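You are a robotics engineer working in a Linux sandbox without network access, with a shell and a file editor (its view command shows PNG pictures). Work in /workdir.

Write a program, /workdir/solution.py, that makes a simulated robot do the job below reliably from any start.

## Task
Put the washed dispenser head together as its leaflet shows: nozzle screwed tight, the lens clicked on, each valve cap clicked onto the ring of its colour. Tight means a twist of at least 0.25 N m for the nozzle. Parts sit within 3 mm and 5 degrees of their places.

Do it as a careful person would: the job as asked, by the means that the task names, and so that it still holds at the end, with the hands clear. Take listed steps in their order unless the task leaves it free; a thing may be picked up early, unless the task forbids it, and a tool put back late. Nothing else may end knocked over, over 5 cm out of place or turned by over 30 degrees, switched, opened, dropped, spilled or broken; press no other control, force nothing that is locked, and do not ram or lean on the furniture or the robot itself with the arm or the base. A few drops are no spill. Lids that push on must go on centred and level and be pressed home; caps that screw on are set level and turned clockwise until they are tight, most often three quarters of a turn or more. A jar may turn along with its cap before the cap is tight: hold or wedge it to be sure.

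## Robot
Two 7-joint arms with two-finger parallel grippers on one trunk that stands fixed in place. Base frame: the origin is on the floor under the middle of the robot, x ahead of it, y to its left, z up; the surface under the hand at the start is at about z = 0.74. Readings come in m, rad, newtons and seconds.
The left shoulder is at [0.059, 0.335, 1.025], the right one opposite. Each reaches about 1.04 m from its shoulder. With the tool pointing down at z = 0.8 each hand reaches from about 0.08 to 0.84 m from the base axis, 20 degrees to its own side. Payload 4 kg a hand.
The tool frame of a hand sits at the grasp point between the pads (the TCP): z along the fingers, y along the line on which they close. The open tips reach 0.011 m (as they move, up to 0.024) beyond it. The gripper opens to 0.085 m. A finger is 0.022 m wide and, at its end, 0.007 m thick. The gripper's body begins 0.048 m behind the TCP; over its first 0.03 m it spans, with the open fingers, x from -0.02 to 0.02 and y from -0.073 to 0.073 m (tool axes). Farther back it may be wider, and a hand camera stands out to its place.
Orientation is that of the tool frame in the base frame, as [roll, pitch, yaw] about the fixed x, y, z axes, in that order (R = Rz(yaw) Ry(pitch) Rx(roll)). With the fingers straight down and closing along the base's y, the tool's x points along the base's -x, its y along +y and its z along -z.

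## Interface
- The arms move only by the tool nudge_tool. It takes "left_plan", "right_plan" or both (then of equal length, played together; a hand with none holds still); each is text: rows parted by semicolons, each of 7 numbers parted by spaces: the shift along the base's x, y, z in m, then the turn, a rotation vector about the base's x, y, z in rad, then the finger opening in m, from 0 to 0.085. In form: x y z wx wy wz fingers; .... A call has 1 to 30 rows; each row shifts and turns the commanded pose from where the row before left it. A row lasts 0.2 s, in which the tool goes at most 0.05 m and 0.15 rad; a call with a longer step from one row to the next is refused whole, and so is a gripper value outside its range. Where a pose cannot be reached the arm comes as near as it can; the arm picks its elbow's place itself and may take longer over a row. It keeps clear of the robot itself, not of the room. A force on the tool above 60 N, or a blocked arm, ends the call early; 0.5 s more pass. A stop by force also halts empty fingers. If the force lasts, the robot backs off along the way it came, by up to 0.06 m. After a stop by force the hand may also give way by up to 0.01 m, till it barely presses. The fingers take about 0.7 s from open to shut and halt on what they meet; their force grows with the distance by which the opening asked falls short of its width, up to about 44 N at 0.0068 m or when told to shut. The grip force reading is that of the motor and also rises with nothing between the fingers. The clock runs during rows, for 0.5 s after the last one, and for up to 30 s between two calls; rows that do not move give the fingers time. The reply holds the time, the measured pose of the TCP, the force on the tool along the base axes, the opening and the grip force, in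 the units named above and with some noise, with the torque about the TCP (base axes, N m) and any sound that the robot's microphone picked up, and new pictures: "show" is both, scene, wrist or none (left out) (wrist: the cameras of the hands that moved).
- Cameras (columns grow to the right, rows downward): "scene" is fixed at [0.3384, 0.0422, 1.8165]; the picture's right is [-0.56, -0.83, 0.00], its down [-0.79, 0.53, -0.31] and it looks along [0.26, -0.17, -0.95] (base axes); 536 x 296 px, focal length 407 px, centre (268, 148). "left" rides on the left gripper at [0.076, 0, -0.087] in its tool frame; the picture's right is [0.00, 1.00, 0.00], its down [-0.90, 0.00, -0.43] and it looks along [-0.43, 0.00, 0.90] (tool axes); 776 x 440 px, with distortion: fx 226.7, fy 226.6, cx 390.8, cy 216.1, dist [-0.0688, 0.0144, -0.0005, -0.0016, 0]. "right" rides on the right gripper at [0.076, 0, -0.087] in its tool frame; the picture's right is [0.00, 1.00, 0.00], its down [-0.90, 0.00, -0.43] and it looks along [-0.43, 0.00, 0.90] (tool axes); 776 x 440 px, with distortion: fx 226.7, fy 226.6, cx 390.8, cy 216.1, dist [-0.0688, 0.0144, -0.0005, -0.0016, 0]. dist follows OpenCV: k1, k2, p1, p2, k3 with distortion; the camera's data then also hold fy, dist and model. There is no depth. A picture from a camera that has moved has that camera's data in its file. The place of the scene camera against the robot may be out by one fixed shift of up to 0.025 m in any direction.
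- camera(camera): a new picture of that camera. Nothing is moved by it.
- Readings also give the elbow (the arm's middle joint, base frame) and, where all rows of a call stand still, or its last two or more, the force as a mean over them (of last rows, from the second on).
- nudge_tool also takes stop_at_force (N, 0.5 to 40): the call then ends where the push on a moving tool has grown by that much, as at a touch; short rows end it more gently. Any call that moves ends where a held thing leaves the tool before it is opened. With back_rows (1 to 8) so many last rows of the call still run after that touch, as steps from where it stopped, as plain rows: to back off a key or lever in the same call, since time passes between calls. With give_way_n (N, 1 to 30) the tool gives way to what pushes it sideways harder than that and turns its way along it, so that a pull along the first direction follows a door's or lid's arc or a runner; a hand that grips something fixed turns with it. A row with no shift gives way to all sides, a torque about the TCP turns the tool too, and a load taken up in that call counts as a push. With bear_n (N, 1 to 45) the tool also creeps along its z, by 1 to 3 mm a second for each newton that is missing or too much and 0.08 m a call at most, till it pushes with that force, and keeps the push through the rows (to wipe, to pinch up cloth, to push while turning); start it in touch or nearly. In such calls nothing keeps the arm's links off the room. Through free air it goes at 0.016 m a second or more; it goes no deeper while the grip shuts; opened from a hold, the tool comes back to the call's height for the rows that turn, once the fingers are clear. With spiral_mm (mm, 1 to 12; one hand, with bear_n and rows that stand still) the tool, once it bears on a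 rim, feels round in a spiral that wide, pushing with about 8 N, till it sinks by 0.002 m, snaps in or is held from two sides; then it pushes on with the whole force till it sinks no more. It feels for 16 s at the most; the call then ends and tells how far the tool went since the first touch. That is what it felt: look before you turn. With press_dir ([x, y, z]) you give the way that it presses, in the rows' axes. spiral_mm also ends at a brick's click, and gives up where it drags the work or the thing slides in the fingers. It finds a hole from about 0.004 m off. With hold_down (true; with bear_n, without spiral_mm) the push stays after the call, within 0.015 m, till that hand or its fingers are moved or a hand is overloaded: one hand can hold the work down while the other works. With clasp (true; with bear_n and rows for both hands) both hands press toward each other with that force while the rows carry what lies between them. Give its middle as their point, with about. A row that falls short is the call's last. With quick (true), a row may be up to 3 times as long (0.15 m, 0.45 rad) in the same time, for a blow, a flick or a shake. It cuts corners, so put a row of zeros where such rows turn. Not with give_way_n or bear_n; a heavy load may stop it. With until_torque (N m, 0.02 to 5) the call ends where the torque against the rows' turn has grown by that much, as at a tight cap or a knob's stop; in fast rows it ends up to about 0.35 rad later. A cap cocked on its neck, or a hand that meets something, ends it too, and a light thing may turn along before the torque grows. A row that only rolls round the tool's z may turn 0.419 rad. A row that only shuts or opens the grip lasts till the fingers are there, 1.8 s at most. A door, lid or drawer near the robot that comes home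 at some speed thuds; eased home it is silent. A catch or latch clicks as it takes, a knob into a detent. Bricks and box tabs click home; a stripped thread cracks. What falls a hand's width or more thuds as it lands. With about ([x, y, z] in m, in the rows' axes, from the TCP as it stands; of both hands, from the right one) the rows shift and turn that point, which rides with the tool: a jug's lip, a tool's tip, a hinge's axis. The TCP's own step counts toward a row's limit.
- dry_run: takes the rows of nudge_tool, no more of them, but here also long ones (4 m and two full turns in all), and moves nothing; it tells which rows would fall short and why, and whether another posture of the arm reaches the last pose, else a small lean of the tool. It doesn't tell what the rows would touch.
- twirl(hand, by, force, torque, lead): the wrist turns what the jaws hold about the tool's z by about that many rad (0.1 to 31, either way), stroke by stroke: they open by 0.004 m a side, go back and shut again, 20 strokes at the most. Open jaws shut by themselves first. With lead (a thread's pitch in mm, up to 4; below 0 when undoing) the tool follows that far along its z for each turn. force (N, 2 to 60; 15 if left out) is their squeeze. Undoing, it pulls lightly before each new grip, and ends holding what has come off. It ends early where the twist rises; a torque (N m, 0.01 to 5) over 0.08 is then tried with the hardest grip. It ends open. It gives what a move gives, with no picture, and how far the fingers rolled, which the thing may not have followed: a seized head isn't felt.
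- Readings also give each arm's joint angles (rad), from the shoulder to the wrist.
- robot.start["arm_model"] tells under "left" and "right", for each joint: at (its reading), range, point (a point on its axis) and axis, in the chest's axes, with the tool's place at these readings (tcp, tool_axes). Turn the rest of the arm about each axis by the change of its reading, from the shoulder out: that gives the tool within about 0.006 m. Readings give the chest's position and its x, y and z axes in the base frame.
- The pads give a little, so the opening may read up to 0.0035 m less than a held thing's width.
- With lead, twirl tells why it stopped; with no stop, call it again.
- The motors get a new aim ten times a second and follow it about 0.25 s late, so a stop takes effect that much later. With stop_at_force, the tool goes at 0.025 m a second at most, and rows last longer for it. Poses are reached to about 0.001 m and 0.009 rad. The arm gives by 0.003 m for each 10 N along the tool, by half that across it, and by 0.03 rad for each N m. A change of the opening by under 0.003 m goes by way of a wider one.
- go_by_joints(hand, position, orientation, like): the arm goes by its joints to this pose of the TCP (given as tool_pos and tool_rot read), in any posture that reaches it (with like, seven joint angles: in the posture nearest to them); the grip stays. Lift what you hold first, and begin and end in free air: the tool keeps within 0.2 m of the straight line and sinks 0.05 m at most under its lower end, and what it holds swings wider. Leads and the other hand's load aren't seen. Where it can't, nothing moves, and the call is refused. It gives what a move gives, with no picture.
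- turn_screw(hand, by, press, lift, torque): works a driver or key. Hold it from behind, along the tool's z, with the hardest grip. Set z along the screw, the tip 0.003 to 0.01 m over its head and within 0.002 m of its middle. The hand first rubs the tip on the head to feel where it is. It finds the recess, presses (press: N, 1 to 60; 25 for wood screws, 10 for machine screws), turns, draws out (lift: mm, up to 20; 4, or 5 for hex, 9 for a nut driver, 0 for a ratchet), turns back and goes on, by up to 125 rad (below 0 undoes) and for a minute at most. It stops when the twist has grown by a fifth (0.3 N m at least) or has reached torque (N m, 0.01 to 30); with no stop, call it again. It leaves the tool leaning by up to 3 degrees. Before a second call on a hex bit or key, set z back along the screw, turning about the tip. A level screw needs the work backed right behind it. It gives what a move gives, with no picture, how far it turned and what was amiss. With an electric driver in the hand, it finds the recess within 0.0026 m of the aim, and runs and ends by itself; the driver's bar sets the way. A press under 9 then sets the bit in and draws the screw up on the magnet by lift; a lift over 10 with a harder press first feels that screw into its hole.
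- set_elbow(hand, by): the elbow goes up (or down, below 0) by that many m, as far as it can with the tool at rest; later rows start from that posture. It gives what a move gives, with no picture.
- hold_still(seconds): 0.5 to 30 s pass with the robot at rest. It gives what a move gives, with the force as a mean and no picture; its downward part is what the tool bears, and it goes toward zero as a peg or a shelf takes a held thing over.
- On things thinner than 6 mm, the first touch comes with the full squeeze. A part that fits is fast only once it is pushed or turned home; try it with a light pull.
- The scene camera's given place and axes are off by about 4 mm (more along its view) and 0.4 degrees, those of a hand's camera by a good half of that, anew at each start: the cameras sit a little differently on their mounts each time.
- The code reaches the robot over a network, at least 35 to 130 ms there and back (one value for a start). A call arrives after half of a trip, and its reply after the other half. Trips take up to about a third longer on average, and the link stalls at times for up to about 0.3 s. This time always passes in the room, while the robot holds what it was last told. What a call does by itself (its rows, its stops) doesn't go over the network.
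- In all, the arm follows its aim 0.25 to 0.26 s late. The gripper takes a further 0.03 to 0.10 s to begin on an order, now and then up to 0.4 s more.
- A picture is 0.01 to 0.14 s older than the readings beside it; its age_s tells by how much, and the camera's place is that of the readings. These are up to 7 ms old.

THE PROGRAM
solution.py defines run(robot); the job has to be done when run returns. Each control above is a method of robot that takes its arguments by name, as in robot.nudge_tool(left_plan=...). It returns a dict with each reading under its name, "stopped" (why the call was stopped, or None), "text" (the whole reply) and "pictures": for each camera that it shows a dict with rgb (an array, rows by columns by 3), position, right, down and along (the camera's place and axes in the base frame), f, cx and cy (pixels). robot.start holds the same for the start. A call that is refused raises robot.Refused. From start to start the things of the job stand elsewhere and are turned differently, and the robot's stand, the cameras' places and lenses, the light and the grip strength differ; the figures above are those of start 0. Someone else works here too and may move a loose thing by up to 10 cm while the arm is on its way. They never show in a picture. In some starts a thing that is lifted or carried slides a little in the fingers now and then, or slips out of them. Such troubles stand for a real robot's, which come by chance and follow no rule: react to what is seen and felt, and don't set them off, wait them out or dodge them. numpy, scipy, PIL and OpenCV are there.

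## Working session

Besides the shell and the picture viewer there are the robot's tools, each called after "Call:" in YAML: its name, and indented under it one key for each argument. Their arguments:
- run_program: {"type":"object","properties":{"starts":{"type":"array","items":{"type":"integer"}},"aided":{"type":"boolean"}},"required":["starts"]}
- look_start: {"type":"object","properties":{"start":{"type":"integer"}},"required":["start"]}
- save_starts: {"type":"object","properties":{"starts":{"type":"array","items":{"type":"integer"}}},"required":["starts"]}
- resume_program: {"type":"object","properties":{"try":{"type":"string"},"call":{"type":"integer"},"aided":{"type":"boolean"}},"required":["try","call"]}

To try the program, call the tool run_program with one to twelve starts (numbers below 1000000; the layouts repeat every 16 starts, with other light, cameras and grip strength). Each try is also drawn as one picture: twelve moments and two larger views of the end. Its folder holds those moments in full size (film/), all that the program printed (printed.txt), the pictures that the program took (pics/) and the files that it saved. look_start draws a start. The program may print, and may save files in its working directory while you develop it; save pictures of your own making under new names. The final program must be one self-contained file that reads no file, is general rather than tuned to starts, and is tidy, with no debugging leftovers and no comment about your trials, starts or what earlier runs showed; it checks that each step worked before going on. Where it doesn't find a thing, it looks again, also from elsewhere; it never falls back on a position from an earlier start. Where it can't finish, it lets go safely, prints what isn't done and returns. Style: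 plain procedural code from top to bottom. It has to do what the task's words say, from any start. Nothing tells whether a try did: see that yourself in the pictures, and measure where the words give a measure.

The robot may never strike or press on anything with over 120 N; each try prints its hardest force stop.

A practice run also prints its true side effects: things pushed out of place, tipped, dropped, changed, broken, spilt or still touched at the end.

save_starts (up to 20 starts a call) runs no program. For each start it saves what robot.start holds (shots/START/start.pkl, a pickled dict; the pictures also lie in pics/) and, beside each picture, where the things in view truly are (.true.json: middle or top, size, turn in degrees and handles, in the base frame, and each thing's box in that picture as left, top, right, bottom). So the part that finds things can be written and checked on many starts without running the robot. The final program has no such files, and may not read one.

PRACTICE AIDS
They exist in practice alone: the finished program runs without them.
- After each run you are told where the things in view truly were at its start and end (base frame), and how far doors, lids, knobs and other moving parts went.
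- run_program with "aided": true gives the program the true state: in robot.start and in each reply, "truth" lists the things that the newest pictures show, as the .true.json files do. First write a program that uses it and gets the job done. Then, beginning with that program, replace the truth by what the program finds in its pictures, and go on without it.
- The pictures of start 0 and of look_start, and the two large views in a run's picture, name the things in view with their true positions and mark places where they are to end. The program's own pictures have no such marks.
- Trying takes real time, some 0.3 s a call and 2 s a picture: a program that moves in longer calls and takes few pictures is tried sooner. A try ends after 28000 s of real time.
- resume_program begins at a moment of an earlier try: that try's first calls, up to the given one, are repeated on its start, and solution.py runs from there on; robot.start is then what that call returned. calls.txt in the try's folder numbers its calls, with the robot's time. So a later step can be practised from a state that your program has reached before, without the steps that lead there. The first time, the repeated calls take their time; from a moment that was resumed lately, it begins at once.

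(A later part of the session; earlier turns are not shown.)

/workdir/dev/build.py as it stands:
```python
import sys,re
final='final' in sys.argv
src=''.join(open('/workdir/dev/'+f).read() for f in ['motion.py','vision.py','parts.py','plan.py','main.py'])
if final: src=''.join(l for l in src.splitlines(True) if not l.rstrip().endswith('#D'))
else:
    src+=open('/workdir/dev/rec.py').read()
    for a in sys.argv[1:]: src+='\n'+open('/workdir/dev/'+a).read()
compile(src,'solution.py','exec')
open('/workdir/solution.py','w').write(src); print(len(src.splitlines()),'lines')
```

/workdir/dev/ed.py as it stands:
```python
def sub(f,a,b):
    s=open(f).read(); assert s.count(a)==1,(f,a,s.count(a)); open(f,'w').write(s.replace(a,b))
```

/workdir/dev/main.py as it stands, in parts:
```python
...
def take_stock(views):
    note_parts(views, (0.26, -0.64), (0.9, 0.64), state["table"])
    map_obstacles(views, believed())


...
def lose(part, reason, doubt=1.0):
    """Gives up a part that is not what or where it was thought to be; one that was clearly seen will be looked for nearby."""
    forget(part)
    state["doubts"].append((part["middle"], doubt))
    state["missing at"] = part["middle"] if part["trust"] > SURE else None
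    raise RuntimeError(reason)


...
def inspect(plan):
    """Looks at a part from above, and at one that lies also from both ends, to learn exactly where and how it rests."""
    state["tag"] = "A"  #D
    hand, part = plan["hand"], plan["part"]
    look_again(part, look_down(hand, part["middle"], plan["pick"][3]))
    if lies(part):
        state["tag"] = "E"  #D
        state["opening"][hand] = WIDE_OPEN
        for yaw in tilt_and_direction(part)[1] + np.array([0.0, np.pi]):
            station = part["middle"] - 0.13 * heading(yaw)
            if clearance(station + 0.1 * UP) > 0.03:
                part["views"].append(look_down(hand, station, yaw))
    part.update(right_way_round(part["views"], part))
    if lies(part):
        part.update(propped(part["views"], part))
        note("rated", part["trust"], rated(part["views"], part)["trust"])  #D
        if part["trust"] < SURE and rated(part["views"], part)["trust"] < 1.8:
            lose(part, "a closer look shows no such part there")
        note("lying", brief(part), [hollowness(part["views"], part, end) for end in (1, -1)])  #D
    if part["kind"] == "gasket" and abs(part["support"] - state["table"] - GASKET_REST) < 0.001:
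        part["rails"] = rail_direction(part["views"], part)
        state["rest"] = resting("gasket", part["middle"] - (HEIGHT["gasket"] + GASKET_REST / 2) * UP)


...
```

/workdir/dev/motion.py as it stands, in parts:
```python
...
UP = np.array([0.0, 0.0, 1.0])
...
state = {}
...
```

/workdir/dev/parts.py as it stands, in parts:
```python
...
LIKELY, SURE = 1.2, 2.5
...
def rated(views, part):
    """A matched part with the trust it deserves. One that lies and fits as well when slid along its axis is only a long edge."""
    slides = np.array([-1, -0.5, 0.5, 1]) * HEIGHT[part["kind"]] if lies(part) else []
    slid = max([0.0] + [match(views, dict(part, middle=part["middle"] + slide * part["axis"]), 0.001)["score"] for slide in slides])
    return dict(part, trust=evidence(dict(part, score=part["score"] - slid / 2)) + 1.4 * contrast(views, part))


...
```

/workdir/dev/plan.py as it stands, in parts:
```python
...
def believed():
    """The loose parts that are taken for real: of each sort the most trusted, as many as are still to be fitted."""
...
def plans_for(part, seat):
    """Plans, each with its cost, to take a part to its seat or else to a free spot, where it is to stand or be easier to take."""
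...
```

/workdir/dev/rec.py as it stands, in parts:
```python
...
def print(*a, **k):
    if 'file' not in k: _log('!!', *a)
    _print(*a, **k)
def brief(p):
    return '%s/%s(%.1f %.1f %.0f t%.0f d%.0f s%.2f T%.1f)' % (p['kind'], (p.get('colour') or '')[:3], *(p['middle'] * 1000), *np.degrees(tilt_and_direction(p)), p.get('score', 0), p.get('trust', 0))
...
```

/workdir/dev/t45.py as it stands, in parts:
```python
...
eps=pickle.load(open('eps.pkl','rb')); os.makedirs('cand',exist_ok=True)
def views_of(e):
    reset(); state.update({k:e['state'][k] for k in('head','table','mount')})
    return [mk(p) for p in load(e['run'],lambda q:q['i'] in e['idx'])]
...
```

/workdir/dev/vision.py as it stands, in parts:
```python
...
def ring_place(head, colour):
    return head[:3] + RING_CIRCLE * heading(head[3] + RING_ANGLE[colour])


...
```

```bash
cd /workdir; ls; ls runs 2>/dev/null | tail -30; cat dev/summ.py dev/lib.py dev/rec.py; grep -n "spiral" -B6 -A6 $(ls -d */016_*19)/log.txt | cut -c1-260 | head -80
```

```text
dev
pics
runs
shots
solution.py
start0
v
014_start51
014_start52
014_start54
014_start55
014_start56
014_start58
014_start59
014_start61
015_start19
015_start64
015_start65
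015_start66
015_start67
015_start68
015_start69
015_start70
015_start71
015_start72
015_start73
015_start74
016_start19
016_start32
016_start51
016_start67
016_start71
016_start75
016_start76
016_start77
016_start78
016_start79
import sys,glob,re
for d in sorted(glob.glob('/workdir/runs/%s_*'%sys.argv[1]),key=lambda d:int(d.split('start')[-1])):
    out=[];felt=0
    try: L=open(d+'/log.txt').read().split('\n')
    except FileNotFoundError: continue
    for l in L:
        w=l.split()
        if len(w)<3: continue
        if w[1]=='!!': out.append(w[0][:-2]+' '+' '.join(w[2:])[:70])
        elif w[2]=='head' and w[1]=='##': out.append('head '+' '.join(w[3:]))
        elif w[2]=='spiral' and w[3]!='raw': out.append(w[0][:-2]+' spiral'+''.join(x+' ' for x in w[3:]))
        elif w[2]=='felt':
            felt+=1
            if w[5]=='None' or abs(float(w[5]))>0.8 or float(w[4])>3: out.append(w[0][:-2]+' '+' '.join(w[2:]))
        elif w[2]=='dry' and 'short' in l: out.append(w[0][:-2]+' dryshort')
        elif w[2]=='plan' and w[1]=='##' and (float(w[4])>12): out.append(w[0][:-2]+' cost '+w[4]+' '+w[5].split('(')[0]+w[8]+' '+w[-1])
        elif w[2]=='slid?' and float(w[4])>float(w[3])+0.12: out.append(w[0][:-2]+' '+' '.join(w[2:6]))
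    print(d.split('/')[-1],'felt',felt,'; '.join(out))
import sys, time
for _f in ['motion.py','vision.py','parts.py','plan.py','main.py']:
    try: _s=open('/workdir/dev/'+_f).read()
    except FileNotFoundError: continue
    exec(compile(_s,_f,'exec'))
from data import *
def note(*a): pass
exec('def brief'+open('/workdir/dev/rec.py').read().split('def brief')[1].split('class ')[0])
np.set_printoptions(precision=2,suppress=True,linewidth=170)
NOM=np.r_[0.0757,0,-0.087,Rotation.from_matrix(np.array([[0,1,0],[-np.cos(.4451),0,-np.sin(.4451)],[-np.sin(.4451),0,np.cos(.4451)]]).T).as_rotvec()]
def reset(): state.update(table=0.74,mount={h:NOM.copy() for h in HANDS},shoulder={h:np.array([0.059,SIDE[h]*0.335,1.025]) for h in HANDS})
def mk(p):
    h=p['cam']; r=p['read']
    v=prepare(h,p,np.array(r[h+'_tool_pos']),Rotation.from_euler('xyz',r[h+'_tool_rot']).as_matrix(),r[h+'_finger_gap']); v['p']=p; return v
def cal(run):
    reset(); state['head'],state['mount']=pickle.load(open(f'/workdir/runs/{run}/cal.pkl','rb'))
reset()
def kind_of(n):
    return n.split()[-1]
def truth_near(truth,part):
    t=min(truth,key=lambda t:np.linalg.norm((t['centre']-part['middle'])[:2])); return t,np.linalg.norm((t['centre']-part['middle'])[:2])
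def draw(v,part,half=40,scale=4,g=0.6):
    uv=project(v,part['middle'][None])[0]; im=gamma(crop(v['p']['rgb'],uv,half,scale),g)
    for q in (project(v,outline(part,eye(v))[0])-uv+half)*scale: cv2.circle(im,(int(round(q[0]*16)),int(round(q[1]*16))),14,(0,255,0),-1,cv2.LINE_AA,4)
    return im
SORTS=[("gasket",None),("diffuser",None),("nozzle",None)]+[("sleeve",None)]*4+[("piston",None)]*4+[("cap",c) for c in("orange","red","yellow","blue")]+[("lens",None)]
def setup(run,cache=True):
    import os
    ps=load(run,lambda q:q['tag']=='survey' and q['read']['t']<120 or q['tag']=='A' and q['read']['t']<190)
    a=[p for p in ps if p['tag']=='A'][0]; reset()
    state.update({k:a['state'][k] for k in('head','table','mount')}); state.update({'to do':list(SORTS)},loose=[],fitted=[],doubts=[],mishaps=[],hand=None,held=None,map=None,rests=[])
    V=[mk(p) for p in ps if p['tag']=='survey']
    f=f'/workdir/runs/{run}/loose.pkl'
    if cache and os.path.exists(f): state['loose']=pickle.load(open(f,'rb')); map_obstacles(V,believed())
    else: take_stock(V); pickle.dump(state['loose'],open(f,'wb'))
    return V
def truth_of(V):
    T={}
    for v in V:
        for t in v['p']['truth']:
            if kind_of(t['name']) in KINDS: T[(t['name'],tuple(t['centre'][:2]))]=t
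    return list(T.values())
def chroma_of(views,part):
    kind, axis = part["kind"], part["axis"]
    radius = 0.85 * np.interp(0.8 * HEIGHT[kind], *PROFILE[kind].T[::-1])
    points = part["middle"] + 0.3 * HEIGHT[kind] * axis + radius * circle_about(axis, 16)
    tones = []
    for view, _ in best_views(views, part["middle"]):
        pixels = project(view, points[None])
        tones.extend((sample(view["tone"], pixels) - view["table_tone"])[sample(view["clear"], pixels) > 0.9])
    tones = np.reshape(tones or np.zeros(3), (-1, 3))
    t=np.median(tones[tones[:, 0] >= np.median(tones[:, 0])], axis=0)
    return 'L%.2f h%.0f c%.2f'%(t[0],np.degrees(np.arctan2(t[2],t[1]))%360,np.hypot(*t[1:]))


import pickle as _pickle, time as _time
np.set_printoptions(precision=2, suppress=True, linewidth=200)
def _log(*a):
    with open('log.txt', 'a') as f: print('%6.1f' % state.get('reply', {}).get('t', 0), *[('%.2f' % x if isinstance(x, float) else x) for x in a], file=f)
def note(*a): _log('##', *a)
_print = print
def print(*a, **k):
    if 'file' not in k: _log('!!', *a)
    _print(*a, **k)
def brief(p):
    return '%s/%s(%.1f %.1f %.0f t%.0f d%.0f s%.2f T%.1f)' % (p['kind'], (p.get('colour') or '')[:3], *(p['middle'] * 1000), *np.degrees(tilt_and_direction(p)), p.get('score', 0), p.get('trust', 0))
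class _Recorder:
    def __init__(self, robot):
        self.__dict__['r'] = robot; self.__dict__['n'] = [0]
        self.keep('start', robot.start)
    def keep(self, name, r):
        for cam, p in (r.get('pictures') or {}).items():
            q = dict(p); q['png'] = cv2.imencode('.png', q.pop('rgb'), [cv2.IMWRITE_PNG_COMPRESSION, 1])[1]
            src = r if 't' in r else state.get('reply', {})
            q.update(cam=cam, tag=state.get('tag'), truth=r.get('truth'), read={k: v for k, v in src.items() if k not in ('pictures', 'truth', 'text', 'arm_model')},
                     state={k: state.get(k) for k in ('head', 'table', 'mount', 'held', 'to do')}, n=self.n[0])
            with open('pics.rec', 'ab') as f: _pickle.dump(q, f)
    def __getattr__(self, name):
        a = getattr(self.r, name)
        if name in ('start', 'Refused'): return a
        def f(**kw):
            self.n[0] += 1
            r = a(**kw); self.keep(name, r)
            h = kw.get('hand') or ('left' if 'left_plan' in kw else 'right')
            if 't' in r and name != 'dry_run':
                extra = ' | '.join(l for l in r['text'].split('\n') if not l.startswith(('left_', 'right_', 'chest', 't:')) and 'joints allow' not in l and 'picture' not in l)
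                _log('  c%d' % self.n[0], name[:5], h[0], kw.get(h + '_plan', '').count(';') + 1, {k: v for k, v in kw.items() if 'plan' not in k and k not in ('like', 'orientation', 'position', 'hand')} or '',
                     (np.array(r[h + '_tool_pos']) * 1000).round(1), np.array(r[h + '_contact_force']), '%.1f' % (r[h + '_finger_gap'] * 1000), np.array(r[h + '_joint angles']).round(1), extra[:400].replace("the force on the tool changed by as much as was asked; the commanded pose now lies on the row's line, as far along as the tool got", 'TOUCH'))
            if r.get('truth'): state['truth'] = r['truth']
            return r
        return f

_run = run
def run(robot):
    import resource
    _run(robot); note('maxrss', resource.getrusage(resource.RUSAGE_SELF).ru_maxrss // 1000, 'cpu', _time.process_time())
379- 679.6   c295 nudge r 1 {'stop_at_force': 5.0} [594.7 -57.9 841. ] [ 0.5 -0.4  0.2] 19.5 [ 0.4  0.9 -0.2  1.2  0.1  1.1  0.3] 
380- 680.5   c296 nudge r 1 {'stop_at_force': 5.0} [594.9 -56.5 837.8] [-0.2  0.1 -0.7] 19.5 [ 0.4  0.9 -0.2  1.2  0.1  1.1  0.3] 
381- 681.3 ## centred [ 0.6   0.91 28.3 ]
382- 681.3   c297 nudge r 9 {'stop_at_force': 3.0} [595.1 -57.7 834.4] [-0.1  1.   0.8] 19.5 [ 0.4  0.9 -0.2  1.2  0.1  1.1  0.3] stopped in row 4 (right hand): TOUCH
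383- 682.8   c298 nudge r 7 {'stop_at_force': 6.0} [595.  -57.6 834. ] [-0.6  0.   0.3] 19.5 [ 0.4  0.9 -0.2  1.2  0.1  1.1  0.3] stopped in row 4 (right hand): TOUCH
384- 684.2 ## down 6.00 [ 0.7  -0.19 24.5 ] 13.34 [-0.6  0.   0.3]
385: 684.2   c299 nudge r 3 {'bear_n': 8, 'spiral_mm': 4, 'press_dir': [0, 0, -1]} [593.5 -56.9 819.3] [-2.  -3.4  9.1] 19.5 [ 0.4  0.9 -0.2  1.2  0.2  1.1  0.4] the right tool went since the first touch: [-0.0012, 0.0007, 0.0]
386: 702.2 ## spiral raw None
387- 702.2   c300 nudge r 3 {'give_way_n': 2} [593.5 -56.9 819.3] [-2.4 -3.8  8.7] 19.5 [ 0.4  0.9 -0.2  1.2  0.2  1.1  0.4] 
388: 703.5 ## spiral [-0.75  0.42  9.8 ]
389- 703.5   c301 nudge r 1  [593.5 -57.  819.3] [-0.7 -0.3  0.2] 29.4 [ 0.4  0.9 -0.2  1.2  0.2  1.1  0.4] 
390- 705.0   c302 nudge r 2  [592.7 -58.5 857.5] [ 0.7 -0.5  0.7] 29.4 [ 0.4  0.9 -0.2  1.2  0.1  1.1  0.4] 
391- 706.0   c303 nudge r 1  [594.5 -57.1 865.4] [0.2 0.5 1. ] 29.4 [ 0.4  0.9 -0.2  1.2  0.1  1.2  0.4] 
392- 706.9   c304 nudge r 1  [593.2 -58.2 865.1] [ 0.  -0.5  0.7] 29.4 [ 0.4  0.8 -0.2  1.2  0.1  1.1  0.4] 
393- 707.8   c305 nudge r 1  [593.3 -58.1 865.2] [-0.5 -1.   0.2] 0.1 [ 0.4  0.9 -0.2  1.2  0.2  1.2  0.4] 
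394- 708.8   c306 nudge r 13 {'stop_at_force': 3.0} [593.8 -55.4 832.9] [-0.2 -0.2  0.9] 0.1 [ 0.4  0.9 -0.2  1.2  0.2  1.1  0.3] stopped in row 11 (right hand): TOUCH
--
424- 749.6   c328 nudge l 1 {'stop_at_force': 5.0} [590.9  20.2 843.1] [ 0.5  0.3 -0.2] 19.9 [ 0.4  0.8 -0.3  1.3  0.2  0.9  0. ] 
425- 750.5   c329 nudge l 1 {'stop_at_force': 5.0} [590.6  21.3 841.2] [-0.2 -0.1  0.3] 19.9 [ 0.4  0.8 -0.3  1.3  0.2  0.9  0. ] 
426- 751.4 ## centred [-1.75  1.55 31.31]
427- 751.4   c330 nudge l 10 {'stop_at_force': 3.0} [591.   21.2 835.9] [0.9 0.5 0.1] 19.9 [ 0.4  0.8 -0.3  1.3  0.2  0.9  0. ] stopped in row 5 (left hand): TOUCH
428- 753.1   c331 nudge l 7 {'stop_at_force': 6.0} [591.5  21.  835.5] [ 0.2 -1.3 -0.1] 19.9 [ 0.4  0.8 -0.3  1.3  0.2  0.9  0. ] stopped in row 4 (left hand): TOUCH
429- 754.6 ## down 6.00 [-0.85  1.25 25.61] 13.52 [ 0.2 -1.3 -0.1]
430: 754.6   c332 nudge l 3 {'bear_n': 8, 'spiral_mm': 4, 'press_dir': [0, 0, -1]} [601.2  28.8 835.8] [0.2 0.8 7.5] 19.6 [ 0.3  0.8 -0.3  1.3  0.2  0.9  0. ] the left tool went since the first touch: [0.0102, 0.0085, 0.0003]
431: 764.3 ## spiral raw None
432- 764.3   c333 nudge l 3 {'give_way_n': 2} [601.2  28.7 835.8] [-0.3  1.3  7.3] 19.6 [ 0.3  0.8 -0.3  1.3  0.2  0.9  0. ] 
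433: 765.5 ## spiral [ 8.97  8.77 25.92]
434: 765.5   c334 nudge l 3 {'bear_n': 8, 'spiral_mm': 4, 'press_dir': [0, 0, -1]} [601.2  28.3 835.8] [-4.2  0.1  9.7] 19.6 [ 0.3  0.9 -0.3  1.3  0.2  0.9  0.1] the left tool went since the first touch: [0.0, -0.0004, 0.0]
435: 782.4 ## spiral raw None
436- 782.4   c335 nudge l 3 {'give_way_n': 2} [601.3  28.4 835.8] [-3.3 -0.1  8.8] 19.6 [ 0.3  0.9 -0.3  1.3  0.2  0.9  0.1] 
437: 783.7 ## spiral [ 8.78  8.32 25.92]
438- 783.7 !! sleeve: it does not go into its seat
439- 783.7   c336 nudge l 3  [601.7  28.4 835.8] [-1.3  0.5  9.1] 19.6 [ 0.3  0.9 -0.3  1.3  0.2  0.9  0.1] 
440- 784.9   c337 nudge l 8  [419.3  41.4 890.6] [ 1.  -0.4 -0.5] 19.6 [ 0.5  0.5 -0.3  1.8  0.2  0.7 -0.2] 
441- 787.3   c338 nudge l 16 {'stop_at_force': 3.0} [418.8  42.5 781. ] [ 0.3  1.2 -0.1] 19.6 [ 0.5  0.7 -0.2  2.   0.3  0.4 -0.3] stopped in row 10 (left hand): TOUCH
442- 793.4   c339 nudge l 1  [418.6  43.6 781. ] [1.1 0.3 0.2] 29.5 [ 0.5  0.7 -0.2  2.   0.3  0.4 -0.3] 
443- 794.4   c340 nudge l 3  [417.9  45.7 893.2] [ 0.4 -0.3  0.8] 29.5 [ 0.4  0.5 -0.3  1.9  0.2  0.7 -0.2] 
--
507- 861.3   c387 nudge l 1 {'stop_at_force': 5.0} [671.   22.3 840.8] [-0.1 -0.6 -0.1] 19.6 [ 0.1  1.1 -0.6  0.8  0.2  1.2  1.3] 
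508- 862.1   c388 nudge l 1 {'stop_at_force': 5.0} [670.9  22.4 836.5] [-0.5  0.  -0.5] 19.6 [ 0.1  1.1 -0.6  0.8  0.2  1.2  1.3] 
509- 863.0 ## centred [-0.18 -1.09 27.22]
510- 863.0   c389 nudge l 7 {'stop_at_force': 3.0} [671.   21.9 834.9] [ 0.2  0.1 -0.3] 19.6 [ 0.1  1.1 -0.6  0.8  0.2  1.2  1.3] stopped in row 4 (left hand): TOUCH
511- 864.5   c390 nudge l 7 {'stop_at_force': 6.0} [671.1  22.3 834.5] [-0.5 -0.6  0.9] 19.6 [ 0.1  1.1 -0.6  0.8  0.2  1.2  1.3] stopped in row 5 (left hand): TOUCH
512- 866.0 ## down 6.00 [ 0.06 -1.2  25.22] 11.68 [-0.5 -0.6  0.9]
513: 866.0   c391 nudge l 3 {'bear_n': 8, 'spiral_mm': 4, 'press_dir': [0, 0, -1]} [669.6  23.1 821.6] [1.2 1.  0.8] 19.6 [ 0.1  1.1 -0.6  0.9  0.2  1.1  1.3] the left tool went since the first touch: [-0.0015, 0.0007, 0.0003] | stopped in row 3 (left hand): i
514: 873.4 ## spiral raw stopped in row 3 (left hand): it sank and bears again, or is held from two sides; the commanded pose is now the measured one
515- 873.4   c392 nudge l 3 {'give_way_n': 2} [669.6  23.2 821.6] [ 1.3 -0.3 -0.5] 19.6 [ 0.1  1.1 -0.6  0.9  0.2  1.1  1.3] 
516: 874.7 ## spiral [-0.61 -0.65 12.36]
517- 874.7   c393 nudge l 1  [669.5  23.2 821.6] [-0.2  0.7 -0.9] 29.7 [ 0.1  1.1 -0.6  0.9  0.2  1.1  1.3] 
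518- 875.7   c394 nudge l 1  [671.   24.2 862.1] [ 0.1 -0.1  0.2] 29.7 [ 0.1  1.1 -0.6  0.8  0.2  1.2  1.3] 
519- 876.8   c395 nudge l 1  [671.5  25.4 863.7] [0.  1.  0.4] 29.7 [ 0.1  1.1 -0.6  0.8  0.2  1.3  1.3] 
520- 877.6   c396 nudge l 1  [671.5  25.3 863.7] [ 0.8 -0.2  0.3] 0.1 [ 0.1  1.1 -0.6  0.8  0.2  1.3  1.3] 
521- 878.9   c397 nudge l 13 {'stop_at_force': 3.0} [670.1  24.1 835. ] [-0.2  0.2  0.9] 0.1 [ 0.1  1.1 -0.6  0.8  0.2  1.2  1.3] stopped in row 12 (left hand): TOUCH
522- 882.4 ## felt sleeve 3.00 0.33 False
```

```bash
cd /workdir/dev; cat > e2.py <<'EOF'
from ed import sub
sub('main.py','''        if part["trust"] < SURE and rated(part["views"], part)["trust"] < 1.8:
            lose(part, "a closer look shows no such part there")
''','''        if part["trust"] < SURE:
            part.update(rated(part["views"], part))
        if part["trust"] < 1.8:
            lose(part, "a closer look shows no such part there")
''')
EOF
python e2.py; cat t46.py t44.py | head -80; grep -n "!!" ../runs/016_start32/log.txt | head -20; tail -n +17 c0.log; tail -n +17 c1.log
```

```text
# features of the candidates
from t45 import *
def lines_fit(V,part,us,vs,lift):
    """mean agreement of edges parallel to the axis, on lines along it"""
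    tot=cnt=1e-9
    for v,w in best_views(V,part['middle']):
        ray=eye(v)-part['middle']; side=np.cross(part['axis'],ray); side/=np.linalg.norm(side)
        pts=(part['middle']+us[:,None,None]*part['axis']+vs[None,:,None]*side).reshape(-1,3)
        a,l=edge_fit(v,pts,np.tile(part['axis'],(len(pts),1)),np.zeros((1,3)))
        tot+=w*a[0]; cnt+=w*l[0]
    return tot/cnt
def feats(V,p):
    H,R=HEIGHT[p['kind']],RADIUS[p['kind']]; r=PROFILE[p['kind']][2 if p['kind']=='piston' else 0,0]
    f=dict(score=p['score'],size=p['size'],contrast=p['contrast'],trust=p['trust'])
    d=heading(tilt_and_direction(p)[1])
    for name,s,ax in (('sh1',1.0,d),('sh5',0.5,d),('ax1',1.0,p['axis']),('ax5',.5,p['axis'])):
        f[name]=max(match(V,dict(p,middle=p['middle']+w*s*H*ax),0.001,0.001)['score'] for w in(-1,1))
    us=np.linspace(-.45,.45,16)*H
    f['in']=lines_fit(V,p,us,np.linspace(-1,1,9)*r,0)
    f['fl']=sorted(lines_fit(V,p,us,w*(R+np.array([.003,.005,.007])),0) for w in(-1,1))
    f['end']=sorted(lines_fit(V,p,w*(H/2+np.linspace(.003,.012,5)),np.linspace(-1,1,9)*r,0) for w in(-1,1))
    f['pv']=[match([v],p,0,0.001)['score'] for v,_ in best_views(V,p['middle'])]
    return f
def label(e,p):
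    for t in e['truth']:
        if kind_of(t['name'])==p['kind'] and np.linalg.norm(t['centre']-p['middle'])<0.007 and (abs(t['tilt']-np.degrees(tilt_and_direction(p)[0]))<25 or p['kind'] in('cap','sleeve')): return 1,t
    if any(np.linalg.norm((t['centre']-p['middle'])[:2])<0.022+RADIUS[kind_of(t['name'])] for t in e['truth']): return -1,None
    return 0,None
if __name__=='__main__':
    out=[]
    for n in chosen()[int(sys.argv[1])::2]:
        e=eps[n]; V=views_of(e); C,low,high=pickle.load(open(f'cand/{n}.pkl','rb'))
        for p in C:
            l,t=label(e,p)
            if p['trust']>0.5 or l==1: out.append(dict(n=n,label=l,part=p,**feats(V,p)))
    pickle.dump(out,open(f'feat{sys.argv[1]}.pkl','wb'))
# list episodes (runs of survey/around pictures) with parts that do not stand
import pickle,glob,numpy as np
KN=('gasket','diffuser','nozzle','sleeve','piston','cap','lens')
eps=[]
for f in sorted(glob.glob('/workdir/runs/01[2-9]*/pics.rec')):
    run=f.split('/')[-2]; Q=[]
    with open(f,'rb') as h:
        while True:
            try: q=pickle.load(h)
            except EOFError: break
            q.pop('png'); q['i']=len(Q); Q.append(q)
    k=0
    while k<len(Q):
        tag=Q[k]['tag']; j=k
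        while j<len(Q) and Q[j]['tag']==tag and (tag!='around' or j<k+4): j+=1
        if tag in('survey','around'):
            T={}
            for q in Q[k:j]:
                for t in q['truth'] or []:
                    if t['name'].split()[-1] in KN: T[(t['name'],round(t['centre'][0],2),round(t['centre'][1],2))]=t
            odd=[t for t in T.values() if t.get('tilt',0)>10]
            nxt=[q for q in Q[j:] if q['tag']=='A']
            st=(nxt[0] if k<10 and nxt else Q[k])['state']
            eps.append(dict(run=run,tag=tag,idx=list(range(k,j)),truth=list(T.values()),state=st,t=Q[k]['read']['t'],odd=odd))
            if odd: print(run,tag,j-k,round(Q[k]['read']['t']),[(t['name'].split()[-1],*t['centre'],t['tilt']) for t in odd])
        k=j
pickle.dump(eps,open('eps.pkl','wb')); print(len(eps))
335: 568.9 !! sleeve: it has slid in the fingers
474: 735.2 !! piston: stopped in row 9 (left hand): the held thing left the tool
522: 793.5 !! piston: neither hand can take it
523: 793.5 !! piston: none is in sight
578: 919.0 !! piston: it is not where it was seen
592: 936.6 !! piston: it is not where it was seen
602: 947.2 !! piston: none is in sight
653:1054.8 !! piston: neither hand can take it
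658:1070.7 !! piston: it is not where it was seen
674:1095.0 !! piston: it is not where it was seen
684:1105.5 !! piston: none is in sight
735:1213.0 !! piston: neither hand can take it
740:1228.1 !! piston: it is not where it was seen
770:1289.9 !! piston: the fingers met something on the way down
785:1316.3 !! piston: it is not where it was seen
795:1327.9 !! piston: none is in sight
846:1430.2 !! piston: neither hand can take it
851:1448.3 !! piston: it is not where it was seen
865:1470.3 !! piston: it is not where it was seen
879:1493.1 !! piston: it is not where it was seen
109 15_71 a 17s min 9.0 ODD ['piston/(503.1 29.9 753 t70 d-91 s0.52 T4.7)']  F 0
```

```bash
cd /workdir/dev; sleep 420; tail -n +17 c0.log; echo; tail -n +16 c1.log
```

```text
109 15_71 a 17s min 9.0 ODD ['piston/(503.1 29.9 753 t70 d-91 s0.52 T4.7)']  F 0
113 15_71 s 51s min 5.8 ODD ['piston/(502.8 29.9 753 t70 d-91 s0.46 T4.2)']  F pis(838 -139 t47 T1.9) pis(811 -126 t92 T1.9) pis(817 -236 t135 T1.4) pis(325 110 t135 T1.3) 4
121 15_71 s 50s min 5.9 ODD ['piston/(503.0 28.9 750 t78 d-90 s0.40 T3.4)']  F pis(346 -213 t0 T2.5) pis(824 -164 t135 T1.5) 2
127 15_71 a 19s min 9.0 ODD ['piston/(552.6 25.4 747 t85 d-99 s0.32 T1.9)']  F pis(664 -4 t85 T1.6) 1
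129 15_71 a 17s min 9.0 ODD ['piston/(550.4 26.7 753 t70 d-106 s0.47 T3.7)']  F 0
131 15_73 s 80s min 3.4 ODD []  F pis(550 96 t85 T1.8) dif(682 385 t0 T1.5) 2
134 16_19 s 58s min 4.7 ODD []  F pis(880 -208 t40 T2.6) pis(895 19 t135 T2.2) dif(751 437 t0 T1.3) 3
136 16_19 a 17s min 4.9 ODD ['nozzle/(461.1 -25.0 766 t90 d35 s0.62 T6.9)', 'sleeve/(464.3 18.2 760 t0 d0 s0.42 T3.7)']  F 0
138 16_32 a 13s min 4.1 ODD ['piston/(656.3 172.9 761 t40 d169 s0.43 T2.6)']  F pis(500 -4 t85 T2.0) pis(665 -4 t85 T1.2) 2
161 16_67 s 57s min 4.1 ODD []  F pis(851 82 t85 T1.6) pis(366 130 t135 T1.2) 2
164 16_75 s 68s min 4.5 ODD ['piston/(548.6 310.5 748 t85 d-17 s0.37 T2.5)']  F dif(758 428 t0 T1.4) pis(777 201 t85 T1.3) dif(541 459 t0 T1.2) 3

117 15_71 s 45s min 4.9 ODD ['piston/(502.6 29.8 753 t70 d-92 s0.42 T3.5)']  F pis(500 -136 t85 T2.1) pis(817 -235 t135 T1.3) pis(335 -142 t135 T1.2) pis(662 -262 t135 T1.2) 4
126 15_71 a 18s min 9.0 ODD ['piston/(550.4 27.0 753 t70 d-106 s0.48 T3.5)']  F pis(500 -5 t85 T1.3) 1
128 15_71 a 18s min 9.0 ODD ['piston/(553.1 25.2 747 t85 d-97 s0.32 T2.0)']  F pis(500 -5 t85 T1.3) 1
130 15_72 s 85s min 4.1 ODD []  F pis(804 -94 t85 T2.1) pis(906 -619 t85 T1.7) dif(622 386 t0 T1.3) 3
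133 15_74 s 73s min 3.5 ODD []  F pis(550 96 t85 T2.3) dif(683 386 t0 T1.6) pis(827 118 t85 T1.4) dif(689 13 t0 T1.3) 5
135 16_19 a 18s min 3.9 ODD ['nozzle/(781.3 -170.2 766 t90 d78 s0.70 T9.2)']  F pis(664 -240 t85 T3.0) pis(550 -86 t85 T1.4) pis(726 -327 t135 T1.3) 3
137 16_32 s 58s min 4.2 ODD []  F dif(633 104 t0 T1.5) pis(807 96 t85 T1.2) pis(514 -151 t135 T1.2) 3
139 16_32 s 39s min 5.4 ODD ['piston/(657.0 173.0 761 t40 d168 s0.40 T2.5)']  F pis(698 -276 t85 T2.1) pis(497 -133 t105 T1.5) 2
143 16_32 s 34s min 5.4 ODD [] MISS ('piston', 0.656, 0.174, 42) F 0
147 16_32 s 37s min 5.1 ODD ['piston/(656.8 173.5 761 t40 d171 s0.38 T2.0)']  F pis(807 96 t85 T2.3) pis(806 -64 t92 T1.7) pis(386 -153 t135 T1.5) 3
```

```bash
cd /workdir/dev; cat > t58.py <<'EOF'
from t46 import *
e=eps[139]; V=views_of(e); state.update({'to do':e['state']['to do']},loose=[],fitted=[],doubts=[],mishaps=[],hand=None,held=None,map=None)
take_stock(V)
print([brief(p) for p in state['loose']]); print(state['head'],state['to do'])
for p in believed():
    if p['kind']!='piston': continue
    P=sorted(plans_for(p,ring_place(state['head'],'red')-0.022*UP),key=lambda p:p['cost'])
    print(brief(p))
    for q in P[:6]: print('  ',q['hand'],round(q['cost'],1),q['pick'],q['release'],q['to_seat'],{k:v for k,v in q['way'].items() if k!='yaws'})
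EOF
OMP_NUM_THREADS=1 python t58.py; cat t43.py; grep -n "slid\|held\|!!" ../runs/016_start32/log.txt | sed -n 10,20p
```

```text
['cap/ora(585.1 -458.1 756 t0 d0 s0.75 T9.5)', 'cap/blu(599.5 -398.5 756 t0 d0 s0.71 T9.1)', 'cap/yel(415.1 -475.6 756 t0 d0 s0.77 T9.0)', 'cap/red(583.9 -510.0 756 t0 d0 s0.71 T9.0)', 'lens/(447.8 -188.7 751 t0 d0 s0.73 T5.4)', 'piston/(657.0 173.0 761 t40 d168 s0.40 T2.5)', 'piston/(697.9 -275.8 747 t85 d151 s0.36 T2.1)', 'piston/(496.6 -132.9 754 t105 d-83 s0.33 T1.5)']
[ 0.58 -0.07  0.8   0.  ] [('piston', None), ('cap', 'orange'), ('cap', 'red'), ('cap', 'yellow'), ('cap', 'blue'), ('lens', None)]
piston/(657.0 173.0 761 t40 d168 s0.40 T2.5)
   left 24.2 [0.67 0.17 0.77 2.92 0.  ] [0.45 0.1  0.77 2.97 0.  ] False {'lean': 0.0, 'turn': 0.0, 'by ends': False, 'shift': -0.006}
   left 24.5 [0.67 0.17 0.77 2.92 0.  ] [0.45 0.1  0.77 3.49 0.  ] False {'lean': 0.0, 'turn': 0.0, 'by ends': False, 'shift': -0.006}
   left 85.7 [ 0.66  0.17  0.77  2.92 -0.35] [0.45 0.1  0.77 2.97 0.35] False {'lean': np.float64(-0.3481317007977319), 'turn': np.float64(0.6981317007977319), 'by ends': False, 'shift': 0.0}
   left 85.8 [ 0.66  0.17  0.77  2.92 -0.35] [0.44 0.1  0.77 2.44 0.35] False {'lean': np.float64(-0.3481317007977319), 'turn': np.float64(0.6981317007977319), 'by ends': False, 'shift': 0.0}
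   left 85.9 [ 0.66  0.17  0.77  2.92 -0.15] [0.45 0.1  0.77 3.32 0.55] False {'lean': np.float64(-0.14813170079773186), 'turn': np.float64(0.6981317007977319), 'by ends': False, 'shift': 0.0}
   left 86.1 [ 0.66  0.17  0.77  2.92 -0.15] [0.45 0.11 0.77 3.84 0.55] False {'lean': np.float64(-0.14813170079773186), 'turn': np.float64(0.6981317007977319), 'by ends': False, 'shift': 0.0}
from lib import *
run=sys.argv[1]; t0,t1=map(float,sys.argv[2:4]); P=np.array(list(map(float,sys.argv[4:7])))
ps=load(run,lambda q:t0<q['read'].get('t',0)<t1)
state.update({k:ps[-1]['state'][k] for k in('head','table','mount')})
V=[mk(p) for p in ps if p['cam']!='scene']
W=sorted(V,key=lambda v:-view_weight(v,P)*sample(v['clear'],project(v,P[None,None]))[0,0])[:12]
sheet([gamma(crop(v['p']['rgb'],project(v,P[None])[0],50,4),0.8) for v in W],labels=['%s %.0f'%(v['p']['tag'],v['p']['read']['t']) for v in W])
print(min(W[0]['p']['truth'],key=lambda t:np.linalg.norm(t['centre']-P)))
221: 434.8 ## slid? 0.75 0.72 0.40 [-0.59 -0.01  1.54]
254: 471.2 ## held [ 0.02  0.   21.12] [ 0.   -0.01 -1.  ] 20.00
258: 477.3 ## slid? 0.54 0.55 0.00 [-1.71 -0.02  2.46]
293: 522.3 ## held [-1.23  0.   19.34] [ 0.14 -0.01 -0.99] 19.70
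297: 527.5 ## slid? 0.43 0.45 0.40 [-2.11  0.01  3.66]
330: 562.1 ## held [-0.38  0.   21.5 ] [ 0.14  0.01 -0.99] 19.60
334: 568.9 ## slid? 0.39 0.68 1.20 [-1.62  0.01  4.47]
335: 568.9 !! sleeve: it has slid in the fingers
356: 595.0 ## held [-0.42  0.   21.31] [ 0. -0. -1.] 20.00
360: 599.2 ## slid? 0.68 0.68 0.40 [-0.81  0.01  1.87]
395: 642.5 ## held [ 0.89  0.   25.32] [-0.  0. -1.] 16.90
```

```bash
cd /workdir/dev; pkill -f t57.py; rm -f maps0.pkl maps1.pkl; python build.py; python -c "import ast;ast.parse(open('/workdir/solution.py').read())"; wc -l ../solution.py; df -h /workdir | tail -1; du -sh ../runs
```

```text
1350 lines
1350 ../solution.py
/dev/vda        252G  6.0G   76G   8% /
4.5G	../runs
```

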